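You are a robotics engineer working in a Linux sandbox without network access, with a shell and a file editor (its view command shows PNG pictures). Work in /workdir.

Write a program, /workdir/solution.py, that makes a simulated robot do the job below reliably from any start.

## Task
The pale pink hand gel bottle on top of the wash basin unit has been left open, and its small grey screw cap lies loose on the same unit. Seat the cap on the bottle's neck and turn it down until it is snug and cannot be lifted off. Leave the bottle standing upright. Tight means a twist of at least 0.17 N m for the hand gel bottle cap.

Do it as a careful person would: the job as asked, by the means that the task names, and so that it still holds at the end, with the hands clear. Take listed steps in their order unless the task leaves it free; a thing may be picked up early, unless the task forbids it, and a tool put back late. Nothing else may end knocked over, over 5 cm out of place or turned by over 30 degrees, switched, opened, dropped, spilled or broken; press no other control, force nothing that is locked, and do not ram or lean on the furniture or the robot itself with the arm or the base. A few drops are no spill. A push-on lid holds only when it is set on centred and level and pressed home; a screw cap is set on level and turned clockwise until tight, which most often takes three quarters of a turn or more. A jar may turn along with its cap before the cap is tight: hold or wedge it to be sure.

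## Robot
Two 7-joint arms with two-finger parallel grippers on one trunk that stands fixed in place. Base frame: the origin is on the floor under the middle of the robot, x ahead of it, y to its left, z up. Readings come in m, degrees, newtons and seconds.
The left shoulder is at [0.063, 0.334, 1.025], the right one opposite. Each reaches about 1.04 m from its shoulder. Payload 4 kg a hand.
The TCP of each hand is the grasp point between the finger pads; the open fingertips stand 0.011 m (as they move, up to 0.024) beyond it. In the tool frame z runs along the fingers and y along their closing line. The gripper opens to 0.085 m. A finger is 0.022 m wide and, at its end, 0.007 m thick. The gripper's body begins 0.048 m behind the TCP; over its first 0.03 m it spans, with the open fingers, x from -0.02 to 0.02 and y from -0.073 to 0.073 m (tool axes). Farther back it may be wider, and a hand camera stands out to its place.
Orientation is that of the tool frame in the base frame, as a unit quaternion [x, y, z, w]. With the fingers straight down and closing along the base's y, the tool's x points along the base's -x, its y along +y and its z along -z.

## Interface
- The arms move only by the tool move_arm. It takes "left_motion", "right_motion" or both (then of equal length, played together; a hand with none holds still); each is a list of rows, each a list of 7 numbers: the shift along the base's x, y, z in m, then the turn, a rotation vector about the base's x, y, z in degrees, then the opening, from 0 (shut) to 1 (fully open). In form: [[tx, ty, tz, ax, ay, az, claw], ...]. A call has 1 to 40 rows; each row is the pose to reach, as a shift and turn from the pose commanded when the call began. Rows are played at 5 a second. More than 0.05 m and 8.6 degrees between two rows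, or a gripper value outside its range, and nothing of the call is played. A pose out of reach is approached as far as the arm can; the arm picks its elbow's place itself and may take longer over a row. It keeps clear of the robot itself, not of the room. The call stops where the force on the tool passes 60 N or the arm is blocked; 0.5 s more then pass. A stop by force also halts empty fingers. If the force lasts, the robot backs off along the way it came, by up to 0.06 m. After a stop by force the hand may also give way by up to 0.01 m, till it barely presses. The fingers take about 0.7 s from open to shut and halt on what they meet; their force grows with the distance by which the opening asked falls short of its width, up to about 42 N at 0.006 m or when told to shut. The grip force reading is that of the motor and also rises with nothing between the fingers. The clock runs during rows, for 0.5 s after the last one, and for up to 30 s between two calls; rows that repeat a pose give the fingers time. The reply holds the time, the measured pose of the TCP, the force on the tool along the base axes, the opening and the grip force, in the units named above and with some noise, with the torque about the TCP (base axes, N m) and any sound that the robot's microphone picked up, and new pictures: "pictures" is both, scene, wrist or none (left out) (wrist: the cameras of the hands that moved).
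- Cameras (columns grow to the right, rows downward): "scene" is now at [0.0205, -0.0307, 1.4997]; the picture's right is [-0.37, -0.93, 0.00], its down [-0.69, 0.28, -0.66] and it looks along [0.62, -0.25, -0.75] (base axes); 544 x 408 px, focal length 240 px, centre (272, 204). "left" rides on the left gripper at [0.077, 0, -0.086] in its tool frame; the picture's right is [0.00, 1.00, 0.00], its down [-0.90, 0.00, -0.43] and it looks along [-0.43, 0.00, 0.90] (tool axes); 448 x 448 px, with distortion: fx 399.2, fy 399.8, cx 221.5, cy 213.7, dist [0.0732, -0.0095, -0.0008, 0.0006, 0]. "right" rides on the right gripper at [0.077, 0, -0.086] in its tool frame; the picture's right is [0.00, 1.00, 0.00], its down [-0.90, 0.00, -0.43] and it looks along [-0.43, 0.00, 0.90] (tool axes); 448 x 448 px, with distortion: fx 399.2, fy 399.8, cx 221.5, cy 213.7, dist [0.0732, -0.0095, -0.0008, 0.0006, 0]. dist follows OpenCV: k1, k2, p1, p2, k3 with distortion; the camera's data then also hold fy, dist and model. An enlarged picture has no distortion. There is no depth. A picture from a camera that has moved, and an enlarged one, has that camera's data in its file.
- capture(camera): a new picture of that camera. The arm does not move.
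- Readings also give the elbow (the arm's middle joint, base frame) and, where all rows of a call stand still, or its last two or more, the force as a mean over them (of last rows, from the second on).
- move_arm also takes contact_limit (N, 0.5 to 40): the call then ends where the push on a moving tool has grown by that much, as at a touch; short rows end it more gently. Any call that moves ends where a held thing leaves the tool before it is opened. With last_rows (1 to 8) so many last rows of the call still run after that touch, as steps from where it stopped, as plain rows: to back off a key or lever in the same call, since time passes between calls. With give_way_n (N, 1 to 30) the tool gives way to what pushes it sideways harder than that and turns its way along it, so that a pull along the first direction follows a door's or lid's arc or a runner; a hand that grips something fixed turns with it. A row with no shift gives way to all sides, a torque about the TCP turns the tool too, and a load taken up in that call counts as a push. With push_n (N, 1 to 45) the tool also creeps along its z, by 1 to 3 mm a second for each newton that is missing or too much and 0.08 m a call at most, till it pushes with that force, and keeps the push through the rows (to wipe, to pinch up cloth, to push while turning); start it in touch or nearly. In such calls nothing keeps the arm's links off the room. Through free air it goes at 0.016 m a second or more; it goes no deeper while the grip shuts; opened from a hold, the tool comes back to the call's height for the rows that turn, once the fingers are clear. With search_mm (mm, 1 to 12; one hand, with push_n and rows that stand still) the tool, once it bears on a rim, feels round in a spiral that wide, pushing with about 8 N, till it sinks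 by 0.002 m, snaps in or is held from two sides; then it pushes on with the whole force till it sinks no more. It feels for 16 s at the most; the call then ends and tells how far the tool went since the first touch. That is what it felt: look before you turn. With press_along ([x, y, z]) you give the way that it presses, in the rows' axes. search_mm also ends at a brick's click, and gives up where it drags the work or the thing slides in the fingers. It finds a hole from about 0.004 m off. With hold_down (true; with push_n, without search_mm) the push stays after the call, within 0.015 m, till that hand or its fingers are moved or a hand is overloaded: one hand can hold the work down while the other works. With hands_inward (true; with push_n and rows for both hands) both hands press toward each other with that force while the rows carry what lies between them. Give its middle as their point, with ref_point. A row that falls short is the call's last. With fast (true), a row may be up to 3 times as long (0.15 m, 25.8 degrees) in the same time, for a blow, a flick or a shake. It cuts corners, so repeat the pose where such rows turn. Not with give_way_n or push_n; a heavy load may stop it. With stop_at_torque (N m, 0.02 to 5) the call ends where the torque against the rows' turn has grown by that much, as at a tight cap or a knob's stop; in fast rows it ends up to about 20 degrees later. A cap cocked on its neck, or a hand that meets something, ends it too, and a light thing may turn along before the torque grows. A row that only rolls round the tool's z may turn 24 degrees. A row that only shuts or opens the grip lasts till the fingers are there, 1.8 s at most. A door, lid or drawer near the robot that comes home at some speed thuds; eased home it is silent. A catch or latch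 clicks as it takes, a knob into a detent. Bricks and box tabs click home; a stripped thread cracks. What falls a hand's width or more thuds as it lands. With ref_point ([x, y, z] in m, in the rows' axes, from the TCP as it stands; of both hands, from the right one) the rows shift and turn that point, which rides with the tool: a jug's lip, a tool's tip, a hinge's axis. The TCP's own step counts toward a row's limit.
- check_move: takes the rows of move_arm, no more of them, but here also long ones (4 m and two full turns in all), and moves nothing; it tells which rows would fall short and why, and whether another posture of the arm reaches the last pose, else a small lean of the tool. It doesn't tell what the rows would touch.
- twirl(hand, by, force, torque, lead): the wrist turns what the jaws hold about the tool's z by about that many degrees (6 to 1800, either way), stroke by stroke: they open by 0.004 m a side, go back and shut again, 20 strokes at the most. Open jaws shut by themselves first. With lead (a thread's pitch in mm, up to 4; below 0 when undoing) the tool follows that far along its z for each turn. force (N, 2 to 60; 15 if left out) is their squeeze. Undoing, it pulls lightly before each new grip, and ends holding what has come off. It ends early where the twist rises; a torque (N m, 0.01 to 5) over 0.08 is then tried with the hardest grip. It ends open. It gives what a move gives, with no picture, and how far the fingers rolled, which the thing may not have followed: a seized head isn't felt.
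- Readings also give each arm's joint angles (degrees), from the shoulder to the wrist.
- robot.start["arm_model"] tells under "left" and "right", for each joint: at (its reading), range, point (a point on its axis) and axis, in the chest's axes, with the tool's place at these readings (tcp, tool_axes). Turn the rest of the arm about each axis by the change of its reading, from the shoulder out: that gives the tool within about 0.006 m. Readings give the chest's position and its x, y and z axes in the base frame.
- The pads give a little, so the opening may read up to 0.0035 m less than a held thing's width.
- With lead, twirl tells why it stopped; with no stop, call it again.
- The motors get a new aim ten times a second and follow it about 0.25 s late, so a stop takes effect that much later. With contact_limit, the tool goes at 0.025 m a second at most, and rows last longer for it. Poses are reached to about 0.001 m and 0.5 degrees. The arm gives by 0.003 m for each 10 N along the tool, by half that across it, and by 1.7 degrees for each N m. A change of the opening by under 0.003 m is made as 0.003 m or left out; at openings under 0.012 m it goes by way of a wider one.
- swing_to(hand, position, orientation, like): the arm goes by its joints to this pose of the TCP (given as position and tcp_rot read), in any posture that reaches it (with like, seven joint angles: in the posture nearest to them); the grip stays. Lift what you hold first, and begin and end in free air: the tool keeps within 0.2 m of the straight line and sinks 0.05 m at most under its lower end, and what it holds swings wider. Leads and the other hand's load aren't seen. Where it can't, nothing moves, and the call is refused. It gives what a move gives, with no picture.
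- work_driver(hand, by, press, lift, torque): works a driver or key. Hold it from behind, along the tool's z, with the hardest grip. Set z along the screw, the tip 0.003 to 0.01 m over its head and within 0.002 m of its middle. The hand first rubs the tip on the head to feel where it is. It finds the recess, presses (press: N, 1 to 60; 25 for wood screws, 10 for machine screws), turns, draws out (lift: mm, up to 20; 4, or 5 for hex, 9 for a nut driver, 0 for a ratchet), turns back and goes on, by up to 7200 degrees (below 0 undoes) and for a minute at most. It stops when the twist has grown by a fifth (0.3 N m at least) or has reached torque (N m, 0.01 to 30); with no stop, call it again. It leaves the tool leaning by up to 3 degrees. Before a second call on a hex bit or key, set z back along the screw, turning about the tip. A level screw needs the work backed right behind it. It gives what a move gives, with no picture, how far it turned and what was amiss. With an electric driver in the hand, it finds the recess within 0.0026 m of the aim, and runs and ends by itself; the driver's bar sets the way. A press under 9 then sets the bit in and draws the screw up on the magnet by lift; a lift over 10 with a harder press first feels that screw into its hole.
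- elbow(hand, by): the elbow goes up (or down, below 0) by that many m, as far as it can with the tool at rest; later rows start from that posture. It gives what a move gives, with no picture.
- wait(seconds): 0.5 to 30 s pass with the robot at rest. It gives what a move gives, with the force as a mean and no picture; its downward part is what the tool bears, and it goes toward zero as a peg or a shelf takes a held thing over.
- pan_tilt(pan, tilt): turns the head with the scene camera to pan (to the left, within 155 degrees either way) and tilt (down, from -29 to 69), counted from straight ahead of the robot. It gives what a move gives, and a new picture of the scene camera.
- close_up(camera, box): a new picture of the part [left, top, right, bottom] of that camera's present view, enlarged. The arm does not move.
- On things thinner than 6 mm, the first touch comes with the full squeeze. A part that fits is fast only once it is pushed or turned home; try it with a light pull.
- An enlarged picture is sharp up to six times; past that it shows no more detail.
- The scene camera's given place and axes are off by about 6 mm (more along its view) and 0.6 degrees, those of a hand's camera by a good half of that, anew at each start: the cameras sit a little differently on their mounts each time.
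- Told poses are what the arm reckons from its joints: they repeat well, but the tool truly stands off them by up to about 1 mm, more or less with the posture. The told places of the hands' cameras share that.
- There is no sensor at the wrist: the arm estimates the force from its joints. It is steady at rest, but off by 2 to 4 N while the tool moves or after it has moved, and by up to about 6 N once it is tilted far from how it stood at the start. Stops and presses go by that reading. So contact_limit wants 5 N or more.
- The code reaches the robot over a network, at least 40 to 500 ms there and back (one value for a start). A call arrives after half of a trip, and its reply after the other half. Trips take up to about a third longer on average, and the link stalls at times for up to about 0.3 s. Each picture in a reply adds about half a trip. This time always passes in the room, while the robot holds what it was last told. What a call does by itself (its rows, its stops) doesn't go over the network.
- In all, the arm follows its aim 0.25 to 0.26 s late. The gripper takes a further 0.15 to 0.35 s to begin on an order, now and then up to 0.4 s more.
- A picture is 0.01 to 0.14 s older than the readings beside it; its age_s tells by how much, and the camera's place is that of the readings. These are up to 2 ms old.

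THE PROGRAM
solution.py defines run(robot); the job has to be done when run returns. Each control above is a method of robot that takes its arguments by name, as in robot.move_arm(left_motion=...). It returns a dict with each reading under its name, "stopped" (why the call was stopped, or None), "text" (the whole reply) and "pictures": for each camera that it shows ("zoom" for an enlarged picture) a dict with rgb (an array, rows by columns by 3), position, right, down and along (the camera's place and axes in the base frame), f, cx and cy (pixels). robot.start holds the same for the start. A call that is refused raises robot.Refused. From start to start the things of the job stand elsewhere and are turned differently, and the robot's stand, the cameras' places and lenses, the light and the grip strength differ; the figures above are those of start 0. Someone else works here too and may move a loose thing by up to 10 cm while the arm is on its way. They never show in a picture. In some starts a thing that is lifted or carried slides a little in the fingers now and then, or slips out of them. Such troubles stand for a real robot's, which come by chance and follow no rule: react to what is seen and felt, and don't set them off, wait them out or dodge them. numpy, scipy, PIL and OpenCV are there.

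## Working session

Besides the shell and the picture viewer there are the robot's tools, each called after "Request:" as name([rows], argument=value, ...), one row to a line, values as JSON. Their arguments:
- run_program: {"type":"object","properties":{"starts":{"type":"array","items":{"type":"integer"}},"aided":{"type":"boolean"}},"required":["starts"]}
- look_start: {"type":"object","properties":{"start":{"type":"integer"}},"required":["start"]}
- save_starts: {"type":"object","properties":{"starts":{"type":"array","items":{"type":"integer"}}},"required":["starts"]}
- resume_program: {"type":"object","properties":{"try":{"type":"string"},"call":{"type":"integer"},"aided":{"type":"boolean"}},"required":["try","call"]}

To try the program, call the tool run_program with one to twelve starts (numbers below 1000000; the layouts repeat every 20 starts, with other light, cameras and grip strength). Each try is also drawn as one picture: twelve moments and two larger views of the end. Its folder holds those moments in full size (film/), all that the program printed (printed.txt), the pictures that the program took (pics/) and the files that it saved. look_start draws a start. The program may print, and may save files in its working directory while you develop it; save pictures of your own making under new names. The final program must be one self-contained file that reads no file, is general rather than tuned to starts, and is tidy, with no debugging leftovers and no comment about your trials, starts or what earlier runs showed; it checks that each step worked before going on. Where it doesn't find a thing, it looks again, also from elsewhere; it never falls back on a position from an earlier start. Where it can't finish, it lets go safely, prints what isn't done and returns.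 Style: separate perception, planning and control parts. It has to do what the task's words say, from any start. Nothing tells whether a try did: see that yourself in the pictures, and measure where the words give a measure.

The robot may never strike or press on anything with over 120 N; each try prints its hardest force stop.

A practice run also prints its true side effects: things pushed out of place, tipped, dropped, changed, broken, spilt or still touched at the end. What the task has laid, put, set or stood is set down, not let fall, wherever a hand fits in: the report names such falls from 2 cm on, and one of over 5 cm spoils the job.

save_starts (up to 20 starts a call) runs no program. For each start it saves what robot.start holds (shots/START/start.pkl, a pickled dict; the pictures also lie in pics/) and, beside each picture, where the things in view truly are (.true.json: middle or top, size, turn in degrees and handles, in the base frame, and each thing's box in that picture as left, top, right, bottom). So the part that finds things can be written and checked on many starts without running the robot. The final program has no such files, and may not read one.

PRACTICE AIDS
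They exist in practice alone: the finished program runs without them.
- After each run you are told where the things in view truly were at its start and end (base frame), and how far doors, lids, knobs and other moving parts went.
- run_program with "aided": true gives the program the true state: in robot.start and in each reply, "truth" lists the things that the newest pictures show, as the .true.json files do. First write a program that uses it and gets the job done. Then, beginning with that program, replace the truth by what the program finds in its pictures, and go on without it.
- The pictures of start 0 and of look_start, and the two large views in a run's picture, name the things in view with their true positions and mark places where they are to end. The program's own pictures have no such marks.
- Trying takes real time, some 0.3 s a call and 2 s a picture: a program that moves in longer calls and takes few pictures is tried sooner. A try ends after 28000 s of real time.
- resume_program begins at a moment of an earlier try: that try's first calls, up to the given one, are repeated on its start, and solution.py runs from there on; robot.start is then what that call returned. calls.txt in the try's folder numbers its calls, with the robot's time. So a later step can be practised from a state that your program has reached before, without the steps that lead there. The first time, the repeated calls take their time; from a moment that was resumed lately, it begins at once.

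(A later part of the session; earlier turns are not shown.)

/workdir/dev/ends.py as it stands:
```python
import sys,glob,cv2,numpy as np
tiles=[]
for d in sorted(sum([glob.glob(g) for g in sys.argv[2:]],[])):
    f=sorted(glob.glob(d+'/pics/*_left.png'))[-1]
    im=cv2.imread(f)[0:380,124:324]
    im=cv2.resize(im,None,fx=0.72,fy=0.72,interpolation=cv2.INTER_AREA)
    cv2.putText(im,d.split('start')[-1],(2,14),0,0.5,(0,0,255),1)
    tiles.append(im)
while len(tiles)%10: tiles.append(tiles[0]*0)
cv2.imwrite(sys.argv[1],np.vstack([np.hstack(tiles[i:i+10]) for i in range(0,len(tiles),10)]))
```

Request:
run_program(starts=[342910,987631,55072,763493,208854,674235,419976,880517,136758,527399])

```text
start 342910: the program ran to its end; ended at 135 s after 82 calls; force stops 0; side effects: none; picture: runs/029_start342910/film.png
truly, at the start (base frame, m): hand gel bottle middle [0.632, 0.049, 0.894], turned -170.0 degrees; hand gel bottle cap middle [0.52, 0.045, 0.836], turned 180.0 degrees
truly, at the end (base frame, m): hand gel bottle middle [0.632, 0.049, 0.895], turned -171.0 degrees; hand gel bottle cap middle [0.632, 0.049, 0.957], turned -91.0 degrees; hot basin tap middle [0.8, -0.175, 0.945], turned to 0.0 degrees (shut 0.0, open 150.0); night oil bottle cap middle [0.865, 0.041, 0.936], turned -80.0 degrees; cold basin tap middle [0.8, -0.377, 0.945], turned to 0.0 degrees (shut 0.0, open 150.0); nail brush middle [0.875, -0.049, 0.841], turned -100.0 degrees; night oil bottle middle [0.865, 0.041, 0.884], turned -80.0 degrees; basin plug middle [0.615, -0.352, 0.73], turned 180.0 degrees; yellow toothbrush button middle [0.915, -0.018, 0.95], slid to -0.0 (shut 0.0, open 0.003); toothbrush beaker middle [0.915, -0.119, 0.881], turned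 -90.0 degrees; toothpaste tube middle [0.931, -0.131, 0.924], turned -90.0 degrees; electric toothbrush middle [0.93, -0.024, 0.96], turned -110.0 degrees; face wash tube middle [0.925, -0.287, 0.917], turned -110.0 degrees; cleansing water bottle cap middle [0.95, 0.056, 1.007], turned -80.0 degrees; cleansing water bottle middle [0.95, 0.056, 0.92], turned -80.0 degrees
truly, parts that move: hot basin tap turns from 0 (shut) to 150 (open) degrees: 0 at the start, 0 to 0 on the way, 0 at the end; washing machine start button slides from 0 (shut) to 2 (open) mm: -0 at the start, -0 to -0 on the way, -0 at the end; yellow toothbrush button slides from 0 (shut) to 3 (open) mm: -0 at the start, -0 to -0 on the way, -0 at the end; cold basin tap turns from 0 (shut) to 150 (open) degrees: 0 at the start, 0 to 0 on the way, 0 at the end
Done: the cap is tight on the upright bottle.

start 987631: the program ran to its end; ended at 125 s after 66 calls; force stops 0; side effects: none; picture: runs/029_start987631/film.png
truly, at the start (base frame, m): hand gel bottle middle [0.624, -0.048, 0.894], turned -58.0 degrees; hand gel bottle cap middle [0.52, -0.055, 0.836], turned 180.0 degrees; hot basin tap middle [0.8, -0.275, 0.945], turned to 0.0 degrees (shut 0.0, open 150.0)
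truly, at the end (base frame, m): hand gel bottle middle [0.624, -0.048, 0.895], turned -58.0 degrees; hand gel bottle cap middle [0.624, -0.048, 0.957], turned -89.0 degrees; hot basin tap middle [0.8, -0.275, 0.945], turned to 0.0 degrees (shut 0.0, open 150.0); night oil bottle cap middle [0.865, -0.059, 0.936], turned -80.0 degrees; nail brush middle [0.875, -0.149, 0.841], turned -100.0 degrees; night oil bottle middle [0.865, -0.059, 0.884], turned -80.0 degrees; yellow toothbrush button middle [0.915, -0.118, 0.95], slid to -0.0 (shut 0.0, open 0.003); cold basin tap middle [0.8, -0.477, 0.945], turned to 0.0 degrees (shut 0.0, open 150.0); toothbrush beaker middle [0.915, -0.219, 0.881], turned -90.0 degrees; toothpaste tube middle [0.931, -0.231, 0.924], turned -90.0 degrees; electric toothbrush middle [0.93, -0.124, 0.96], turned -110.0 degrees; basin plug middle [0.615, -0.452, 0.73], turned 180.0 degrees; face wash tube middle [0.925, -0.387, 0.917], turned -110.0 degrees; cleansing water bottle cap middle [0.95, -0.044, 1.007], turned -80.0 degrees; cleansing water bottle middle [0.95, -0.044, 0.92], turned -80.0 degrees; toothbrush middle [0.905, -0.507, 0.918], turned -90.0 degrees
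truly, parts that move: hot basin tap turns from 0 (shut) to 150 (open) degrees: 0 at the start, 0 to 0 on the way, 0 at the end; washing machine start button slides from 0 (shut) to 2 (open) mm: -0 at the start, -0 to -0 on the way, -0 at the end; yellow toothbrush button slides from 0 (shut) to 3 (open) mm: -0 at the start, -0 to -0 on the way, -0 at the end; cold basin tap turns from 0 (shut) to 150 (open) degrees: 0 at the start, 0 to 0 on the way, 0 at the end
Done: the cap is tight on the upright bottle.

start 55072: the program ran to its end; ended at 129 s after 78 calls; force stops 0; side effects: none; picture: runs/029_start55072/film.png
truly, at the start (base frame, m): hand gel bottle middle [0.671, 0.001, 0.894], turned -62.0 degrees; hand gel bottle cap middle [0.52, -0.005, 0.836], turned -180.0 degrees; washing machine start button middle [0.414, 0.408, 0.76], slid to -0.0 (shut 0.0, open 0.002); hot basin tap middle [0.8, -0.225, 0.945], turned to 0.0 degrees (shut 0.0, open 150.0)
truly, at the end (base frame, m): hand gel bottle middle [0.672, 0.001, 0.895], turned -63.0 degrees; hand gel bottle cap middle [0.672, 0.001, 0.957], turned -89.0 degrees; hot basin tap middle [0.8, -0.225, 0.945], turned to 0.0 degrees (shut 0.0, open 150.0); night oil bottle cap middle [0.865, -0.008, 0.936], turned -80.0 degrees; nail brush middle [0.875, -0.099, 0.841], turned -100.0 degrees; night oil bottle middle [0.865, -0.008, 0.884], turned -80.0 degrees; yellow toothbrush button middle [0.915, -0.068, 0.95], slid to -0.0 (shut 0.0, open 0.003); cold basin tap middle [0.8, -0.427, 0.945], turned to 0.0 degrees (shut 0.0, open 150.0); toothbrush beaker middle [0.915, -0.168, 0.881], turned -90.0 degrees; toothpaste tube middle [0.931, -0.18, 0.924], turned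 -90.0 degrees; electric toothbrush middle [0.93, -0.073, 0.96], turned -110.0 degrees; basin plug middle [0.615, -0.402, 0.73], turned -180.0 degrees; face wash tube middle [0.925, -0.337, 0.917], turned -110.0 degrees; cleansing water bottle cap middle [0.95, 0.006, 1.007], turned -80.0 degrees; cleansing water bottle middle [0.95, 0.006, 0.92], turned -80.0 degrees
truly, parts that move: washing machine start button slides from 0 (shut) to 2 (open) mm: -0 at the start, -0 to -0 on the way, -0 at the end; hot basin tap turns from 0 (shut) to 150 (open) degrees: 0 at the start, 0 to 0 on the way, 0 at the end; yellow toothbrush button slides from 0 (shut) to 3 (open) mm: -0 at the start, -0 to -0 on the way, -0 at the end; cold basin tap turns from 0 (shut) to 150 (open) degrees: 0 at the start, 0 to 0 on the way, 0 at the end
Done: the cap is tight on the upright bottle.

start 763493: the program ran to its end; ended at 135 s after 80 calls; force stops 0; side effects: none; picture: runs/029_start763493/film.png
truly, at the start (base frame, m): hand gel bottle middle [0.672, 0.058, 0.894], turned -178.0 degrees; hand gel bottle cap middle [0.57, 0.045, 0.836], turned 180.0 degrees
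truly, at the end (base frame, m): hand gel bottle middle [0.671, 0.057, 0.895], turned -178.0 degrees; hand gel bottle cap middle [0.671, 0.057, 0.957], turned -90.0 degrees; hot basin tap middle [0.85, -0.175, 0.945], turned to 0.0 degrees (shut 0.0, open 150.0); basin plug middle [0.665, -0.352, 0.73], turned 180.0 degrees; night oil bottle cap middle [0.915, 0.041, 0.936], turned -80.0 degrees; cold basin tap middle [0.85, -0.377, 0.945], turned to 0.0 degrees (shut 0.0, open 150.0); nail brush middle [0.925, -0.049, 0.841], turned -100.0 degrees; night oil bottle middle [0.915, 0.041, 0.884], turned -80.0 degrees; yellow toothbrush button middle [0.965, -0.018, 0.95], slid to -0.0 (shut 0.0, open 0.003); toothbrush beaker middle [0.965, -0.119, 0.881], turned -90.0 degrees; toothpaste tube middle [0.981, -0.131, 0.924], turned -90.0 degrees
truly, parts that move: hot basin tap turns from 0 (shut) to 150 (open) degrees: 0 at the start, 0 to 0 on the way, 0 at the end; yellow toothbrush button slides from 0 (shut) to 3 (open) mm: -0 at the start, -0 to -0 on the way, -0 at the end; cold basin tap turns from 0 (shut) to 150 (open) degrees: 0 at the start, 0 to 0 on the way, 0 at the end
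Done: the cap is tight on the upright bottle.

start 208854: the program ran to its end; ended at 149 s after 81 calls; force stops 0; side effects: none; picture: runs/029_start208854/film.png
truly, at the start (base frame, m): hand gel bottle middle [0.606, 0.053, 0.894], turned -103.0 degrees; hand gel bottle cap middle [0.52, 0.045, 0.836], turned -180.0 degrees
truly, at the end (base frame, m): hand gel bottle middle [0.606, 0.053, 0.895], turned -103.0 degrees; hand gel bottle cap middle [0.606, 0.053, 0.957], turned -90.0 degrees; hot basin tap middle [0.8, -0.175, 0.945], turned to 0.0 degrees (shut 0.0, open 150.0); night oil bottle cap middle [0.865, 0.042, 0.936], turned -80.0 degrees; nail brush middle [0.875, -0.049, 0.841], turned -100.0 degrees; night oil bottle middle [0.865, 0.042, 0.884], turned -80.0 degrees; cold basin tap middle [0.8, -0.377, 0.945], turned to 0.0 degrees (shut 0.0, open 150.0); basin plug middle [0.615, -0.352, 0.73], turned -180.0 degrees; yellow toothbrush button middle [0.915, -0.018, 0.95], slid to -0.0 (shut 0.0, open 0.003); toothbrush beaker middle [0.915, -0.118, 0.881], turned -90.0 degrees; toothpaste tube middle [0.931, -0.13, 0.924], turned -90.0 degrees; electric toothbrush middle [0.93, -0.023, 0.96], turned -110.0 degrees; face wash tube middle [0.925, -0.287, 0.917], turned -110.0 degrees; cleansing water bottle cap middle [0.95, 0.056, 1.007], turned -80.0 degrees; cleansing water bottle middle [0.95, 0.056, 0.92], turned -80.0 degrees
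truly, parts that move: hot basin tap turns from 0 (shut) to 150 (open) degrees: 0 at the start, 0 to 0 on the way, 0 at the end; washing machine start button slides from 0 (shut) to 2 (open) mm: -0 at the start, -0 to -0 on the way, -0 at the end; yellow toothbrush button slides from 0 (shut) to 3 (open) mm: -0 at the start, -0 to -0 on the way, -0 at the end; cold basin tap turns from 0 (shut) to 150 (open) degrees: 0 at the start, 0 to 0 on the way, 0 at the end
Done: the cap is tight on the upright bottle.

start 674235: the program ran to its end; ended at 150 s after 78 calls; force stops 0; side effects: none; picture: runs/029_start674235/film.png
truly, at the start (base frame, m): hand gel bottle middle [0.727, 0.002, 0.894], turned 176.0 degrees; hand gel bottle cap middle [0.57, -0.005, 0.836], turned 180.0 degrees; washing machine start button middle [0.464, 0.408, 0.76], slid to -0.0 (shut 0.0, open 0.002)
truly, at the end (base frame, m): hand gel bottle middle [0.728, 0.002, 0.895], turned 174.0 degrees; hand gel bottle cap middle [0.728, 0.002, 0.957], turned -89.0 degrees; night oil bottle cap middle [0.915, -0.009, 0.936], turned -80.0 degrees; basin plug middle [0.665, -0.402, 0.73], turned 180.0 degrees; cold basin tap middle [0.85, -0.427, 0.945], turned to 0.0 degrees (shut 0.0, open 150.0); nail brush middle [0.925, -0.099, 0.841], turned -100.0 degrees; night oil bottle middle [0.915, -0.009, 0.884], turned -80.0 degrees; yellow toothbrush button middle [0.965, -0.068, 0.95], slid to -0.0 (shut 0.0, open 0.003); toothbrush beaker middle [0.965, -0.169, 0.881], turned -90.0 degrees; toothpaste tube middle [0.981, -0.181, 0.924], turned -90.0 degrees; electric toothbrush middle [0.98, -0.074, 0.96], turned -110.0 degrees; face wash tube middle [0.975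, -0.337, 0.917], turned -110.0 degrees; cleansing water bottle cap middle [1.0, 0.006, 1.007], turned -80.0 degrees
truly, parts that move: washing machine start button slides from 0 (shut) to 2 (open) mm: -0 at the start, -0 to -0 on the way, -0 at the end; hot basin tap turns from 0 (shut) to 150 (open) degrees: 0 at the start, 0 to 0 on the way, 0 at the end; yellow toothbrush button slides from 0 (shut) to 3 (open) mm: -0 at the start, -0 to -0 on the way, -0 at the end; cold basin tap turns from 0 (shut) to 150 (open) degrees: 0 at the start, 0 to 0 on the way, 0 at the end
Done: the cap is tight on the upright bottle.

start 419976: the program ran to its end; ended at 156 s after 79 calls; force stops 0; side effects: none; picture: runs/029_start419976/film.png
truly, at the start (base frame, m): hand gel bottle middle [0.623, 0.054, 0.894], turned -100.0 degrees; hand gel bottle cap middle [0.52, 0.045, 0.836], turned 180.0 degrees; hot basin tap middle [0.8, -0.175, 0.945], turned to 0.0 degrees (shut 0.0, open 150.0)
truly, at the end (base frame, m): hand gel bottle middle [0.623, 0.054, 0.895], turned -100.0 degrees; hand gel bottle cap middle [0.623, 0.054, 0.957], turned -90.0 degrees; hot basin tap middle [0.8, -0.175, 0.945], turned to 0.0 degrees (shut 0.0, open 150.0); night oil bottle cap middle [0.865, 0.041, 0.936], turned -80.0 degrees; nail brush middle [0.875, -0.049, 0.841], turned -100.0 degrees; night oil bottle middle [0.865, 0.041, 0.884], turned -80.0 degrees; cold basin tap middle [0.8, -0.377, 0.945], turned to 0.0 degrees (shut 0.0, open 150.0); basin plug middle [0.615, -0.352, 0.73], turned 180.0 degrees; yellow toothbrush button middle [0.915, -0.018, 0.95], slid to -0.0 (shut 0.0, open 0.003); toothbrush beaker middle [0.915, -0.119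, 0.881], turned -90.0 degrees; toothpaste tube middle [0.931, -0.131, 0.924], turned -90.0 degrees; electric toothbrush middle [0.93, -0.024, 0.96], turned -110.0 degrees; face wash tube middle [0.925, -0.287, 0.917], turned -110.0 degrees; cleansing water bottle cap middle [0.95, 0.056, 1.007], turned -80.0 degrees; cleansing water bottle middle [0.95, 0.056, 0.92], turned -80.0 degrees
truly, parts that move: hot basin tap turns from 0 (shut) to 150 (open) degrees: 0 at the start, 0 to 0 on the way, 0 at the end; yellow toothbrush button slides from 0 (shut) to 3 (open) mm: -0 at the start, -0 to -0 on the way, -0 at the end; cold basin tap turns from 0 (shut) to 150 (open) degrees: 0 at the start, 0 to 0 on the way, 0 at the end
Done: the cap is tight on the upright bottle.

start 880517: the program ran to its end; ended at 143 s after 83 calls; force stops 0; side effects: none; picture: runs/029_start880517/film.png
truly, at the start (base frame, m): hand gel bottle middle [0.621, 0.002, 0.894], turned -55.0 degrees; hand gel bottle cap middle [0.52, -0.005, 0.836], turned 180.0 degrees; washing machine start button middle [0.414, 0.408, 0.76], slid to -0.0 (shut 0.0, open 0.002)
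truly, at the end (base frame, m): hand gel bottle middle [0.623, 0.002, 0.895], turned -55.0 degrees; hand gel bottle cap middle [0.623, 0.002, 0.957], turned -91.0 degrees; hot basin tap middle [0.8, -0.225, 0.945], turned to 0.0 degrees (shut 0.0, open 150.0); night oil bottle cap middle [0.865, -0.009, 0.936], turned -80.0 degrees; nail brush middle [0.875, -0.099, 0.841], turned -100.0 degrees; night oil bottle middle [0.865, -0.009, 0.884], turned -80.0 degrees; yellow toothbrush button middle [0.915, -0.068, 0.95], slid to -0.0 (shut 0.0, open 0.003); cold basin tap middle [0.8, -0.427, 0.945], turned to 0.0 degrees (shut 0.0, open 150.0); toothbrush beaker middle [0.915, -0.169, 0.881], turned -90.0 degrees; toothpaste tube middle [0.931, -0.181, 0.924], turned -90.0 degrees; electric toothbrush middle [0.93, -0.074, 0.96], turned -110.0 degrees; basin plug middle [0.615, -0.402, 0.73], turned 180.0 degrees; face wash tube middle [0.925, -0.337, 0.917], turned -110.0 degrees; cleansing water bottle cap middle [0.95, 0.006, 1.007], turned -80.0 degrees; cleansing water bottle middle [0.95, 0.006, 0.92], turned -80.0 degrees
truly, parts that move: washing machine start button slides from 0 (shut) to 2 (open) mm: -0 at the start, -0 to -0 on the way, -0 at the end; hot basin tap turns from 0 (shut) to 150 (open) degrees: 0 at the start, 0 to 0 on the way, 0 at the end; yellow toothbrush button slides from 0 (shut) to 3 (open) mm: -0 at the start, -0 to -0 on the way, -0 at the end; cold basin tap turns from 0 (shut) to 150 (open) degrees: 0 at the start, 0 to 0 on the way, 0 at the end
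Done: the cap is tight on the upright bottle.

start 136758: the program ran to its end; ended at 139 s after 80 calls; force stops 0; side effects: none; picture: runs/029_start136758/film.png
truly, at the start (base frame, m): hand gel bottle middle [0.619, 0.052, 0.894], turned 165.0 degrees; hand gel bottle cap middle [0.52, 0.045, 0.836], turned 180.0 degrees
truly, at the end (base frame, m): hand gel bottle middle [0.618, 0.052, 0.895], turned 164.0 degrees; hand gel bottle cap middle [0.618, 0.052, 0.957], turned -89.0 degrees; hot basin tap middle [0.8, -0.175, 0.945], turned to 0.0 degrees (shut 0.0, open 150.0); night oil bottle cap middle [0.865, 0.041, 0.936], turned -80.0 degrees; nail brush middle [0.875, -0.049, 0.841], turned -100.0 degrees; cold basin tap middle [0.8, -0.377, 0.945], turned to 0.0 degrees (shut 0.0, open 150.0); night oil bottle middle [0.865, 0.041, 0.884], turned -80.0 degrees; basin plug middle [0.615, -0.352, 0.73], turned 180.0 degrees; yellow toothbrush button middle [0.915, -0.018, 0.95], slid to -0.0 (shut 0.0, open 0.003); toothbrush beaker middle [0.915, -0.119, 0.881], turned -90.0 degrees; toothpaste tube middle [0.931, -0.131, 0.924], turned -90.0 degrees; electric toothbrush middle [0.93, -0.024, 0.96], turned -110.0 degrees; face wash tube middle [0.925, -0.287, 0.917], turned -110.0 degrees; cleansing water bottle cap middle [0.95, 0.056, 1.007], turned -80.0 degrees; cleansing water bottle middle [0.95, 0.056, 0.92], turned -80.0 degrees
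truly, parts that move: hot basin tap turns from 0 (shut) to 150 (open) degrees: 0 at the start, 0 to 0 on the way, 0 at the end; yellow toothbrush button slides from 0 (shut) to 3 (open) mm: -0 at the start, -0 to -0 on the way, -0 at the end; cold basin tap turns from 0 (shut) to 150 (open) degrees: 0 at the start, 0 to 0 on the way, 0 at the end
Done: the cap is tight on the upright bottle.

start 527399: the program ran to its end; ended at 144 s after 78 calls; force stops 0; side effects: none; picture: runs/029_start527399/film.png
truly, at the start (base frame, m): hand gel bottle middle [0.717, 0.051, 0.894], turned 105.0 degrees; hand gel bottle cap middle [0.57, 0.045, 0.836], turned -180.0 degrees
truly, at the end (base frame, m): hand gel bottle middle [0.717, 0.051, 0.895], turned 101.0 degrees; hand gel bottle cap middle [0.717, 0.051, 0.957], turned -91.0 degrees; hot basin tap middle [0.85, -0.175, 0.945], turned to 0.0 degrees (shut 0.0, open 150.0); basin plug middle [0.665, -0.352, 0.73], turned -180.0 degrees; night oil bottle cap middle [0.915, 0.042, 0.936], turned -80.0 degrees; cold basin tap middle [0.85, -0.377, 0.945], turned to 0.0 degrees (shut 0.0, open 150.0); nail brush middle [0.925, -0.049, 0.841], turned -100.0 degrees; night oil bottle middle [0.915, 0.042, 0.884], turned -80.0 degrees; yellow toothbrush button middle [0.965, -0.018, 0.95], slid to -0.0 (shut 0.0, open 0.003); toothbrush beaker middle [0.965, -0.118, 0.881], turned -90.0 degrees; toothpaste tube middle [0.981, -0.13, 0.924], turned -90.0 degrees; electric toothbrush middle [0.98, -0.023, 0.96], turned -110.0 degrees
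truly, parts that move: hot basin tap turns from 0 (shut) to 150 (open) degrees: 0 at the start, 0 to 0 on the way, 0 at the end; washing machine start button slides from 0 (shut) to 2 (open) mm: -0 at the start, -0 to -0 on the way, -0 at the end; yellow toothbrush button slides from 0 (shut) to 3 (open) mm: -0 at the start, -0 to -0 on the way, -0 at the end; cold basin tap turns from 0 (shut) to 150 (open) degrees: 0 at the start, 0 to 0 on the way, 0 at the end
Done: the cap is tight on the upright bottle.
```

```bash
cd /workdir && python dev/ends.py dev/ends_b.png 'runs/025_*' 'runs/028_*' 'runs/029_*' && md5sum solution.py dev/main.py runs/029_start527399/solution.py && cat runs/025_*/printed.txt runs/028_*/printed.txt runs/029_*/printed.txt | sort | uniq -c
```

```text
7d44f72acf3c228b32c4d78b6efb8848  solution.py
7d44f72acf3c228b32c4d78b6efb8848  dev/main.py
7d44f72acf3c228b32c4d78b6efb8848  runs/029_start527399/solution.py
     26 Done: the cap is tight on the upright bottle.
```

View /workdir/dev/ends_b.png

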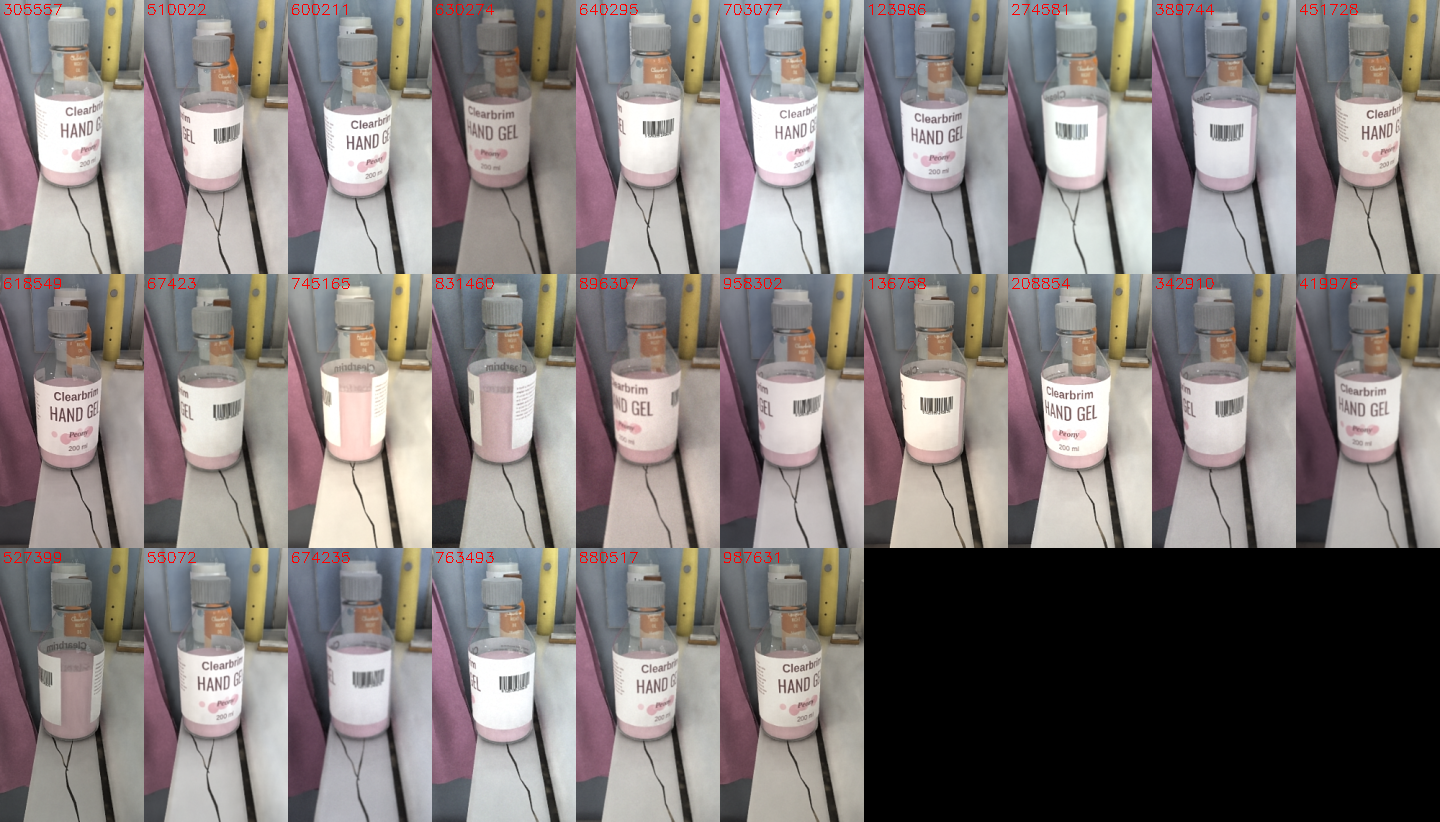

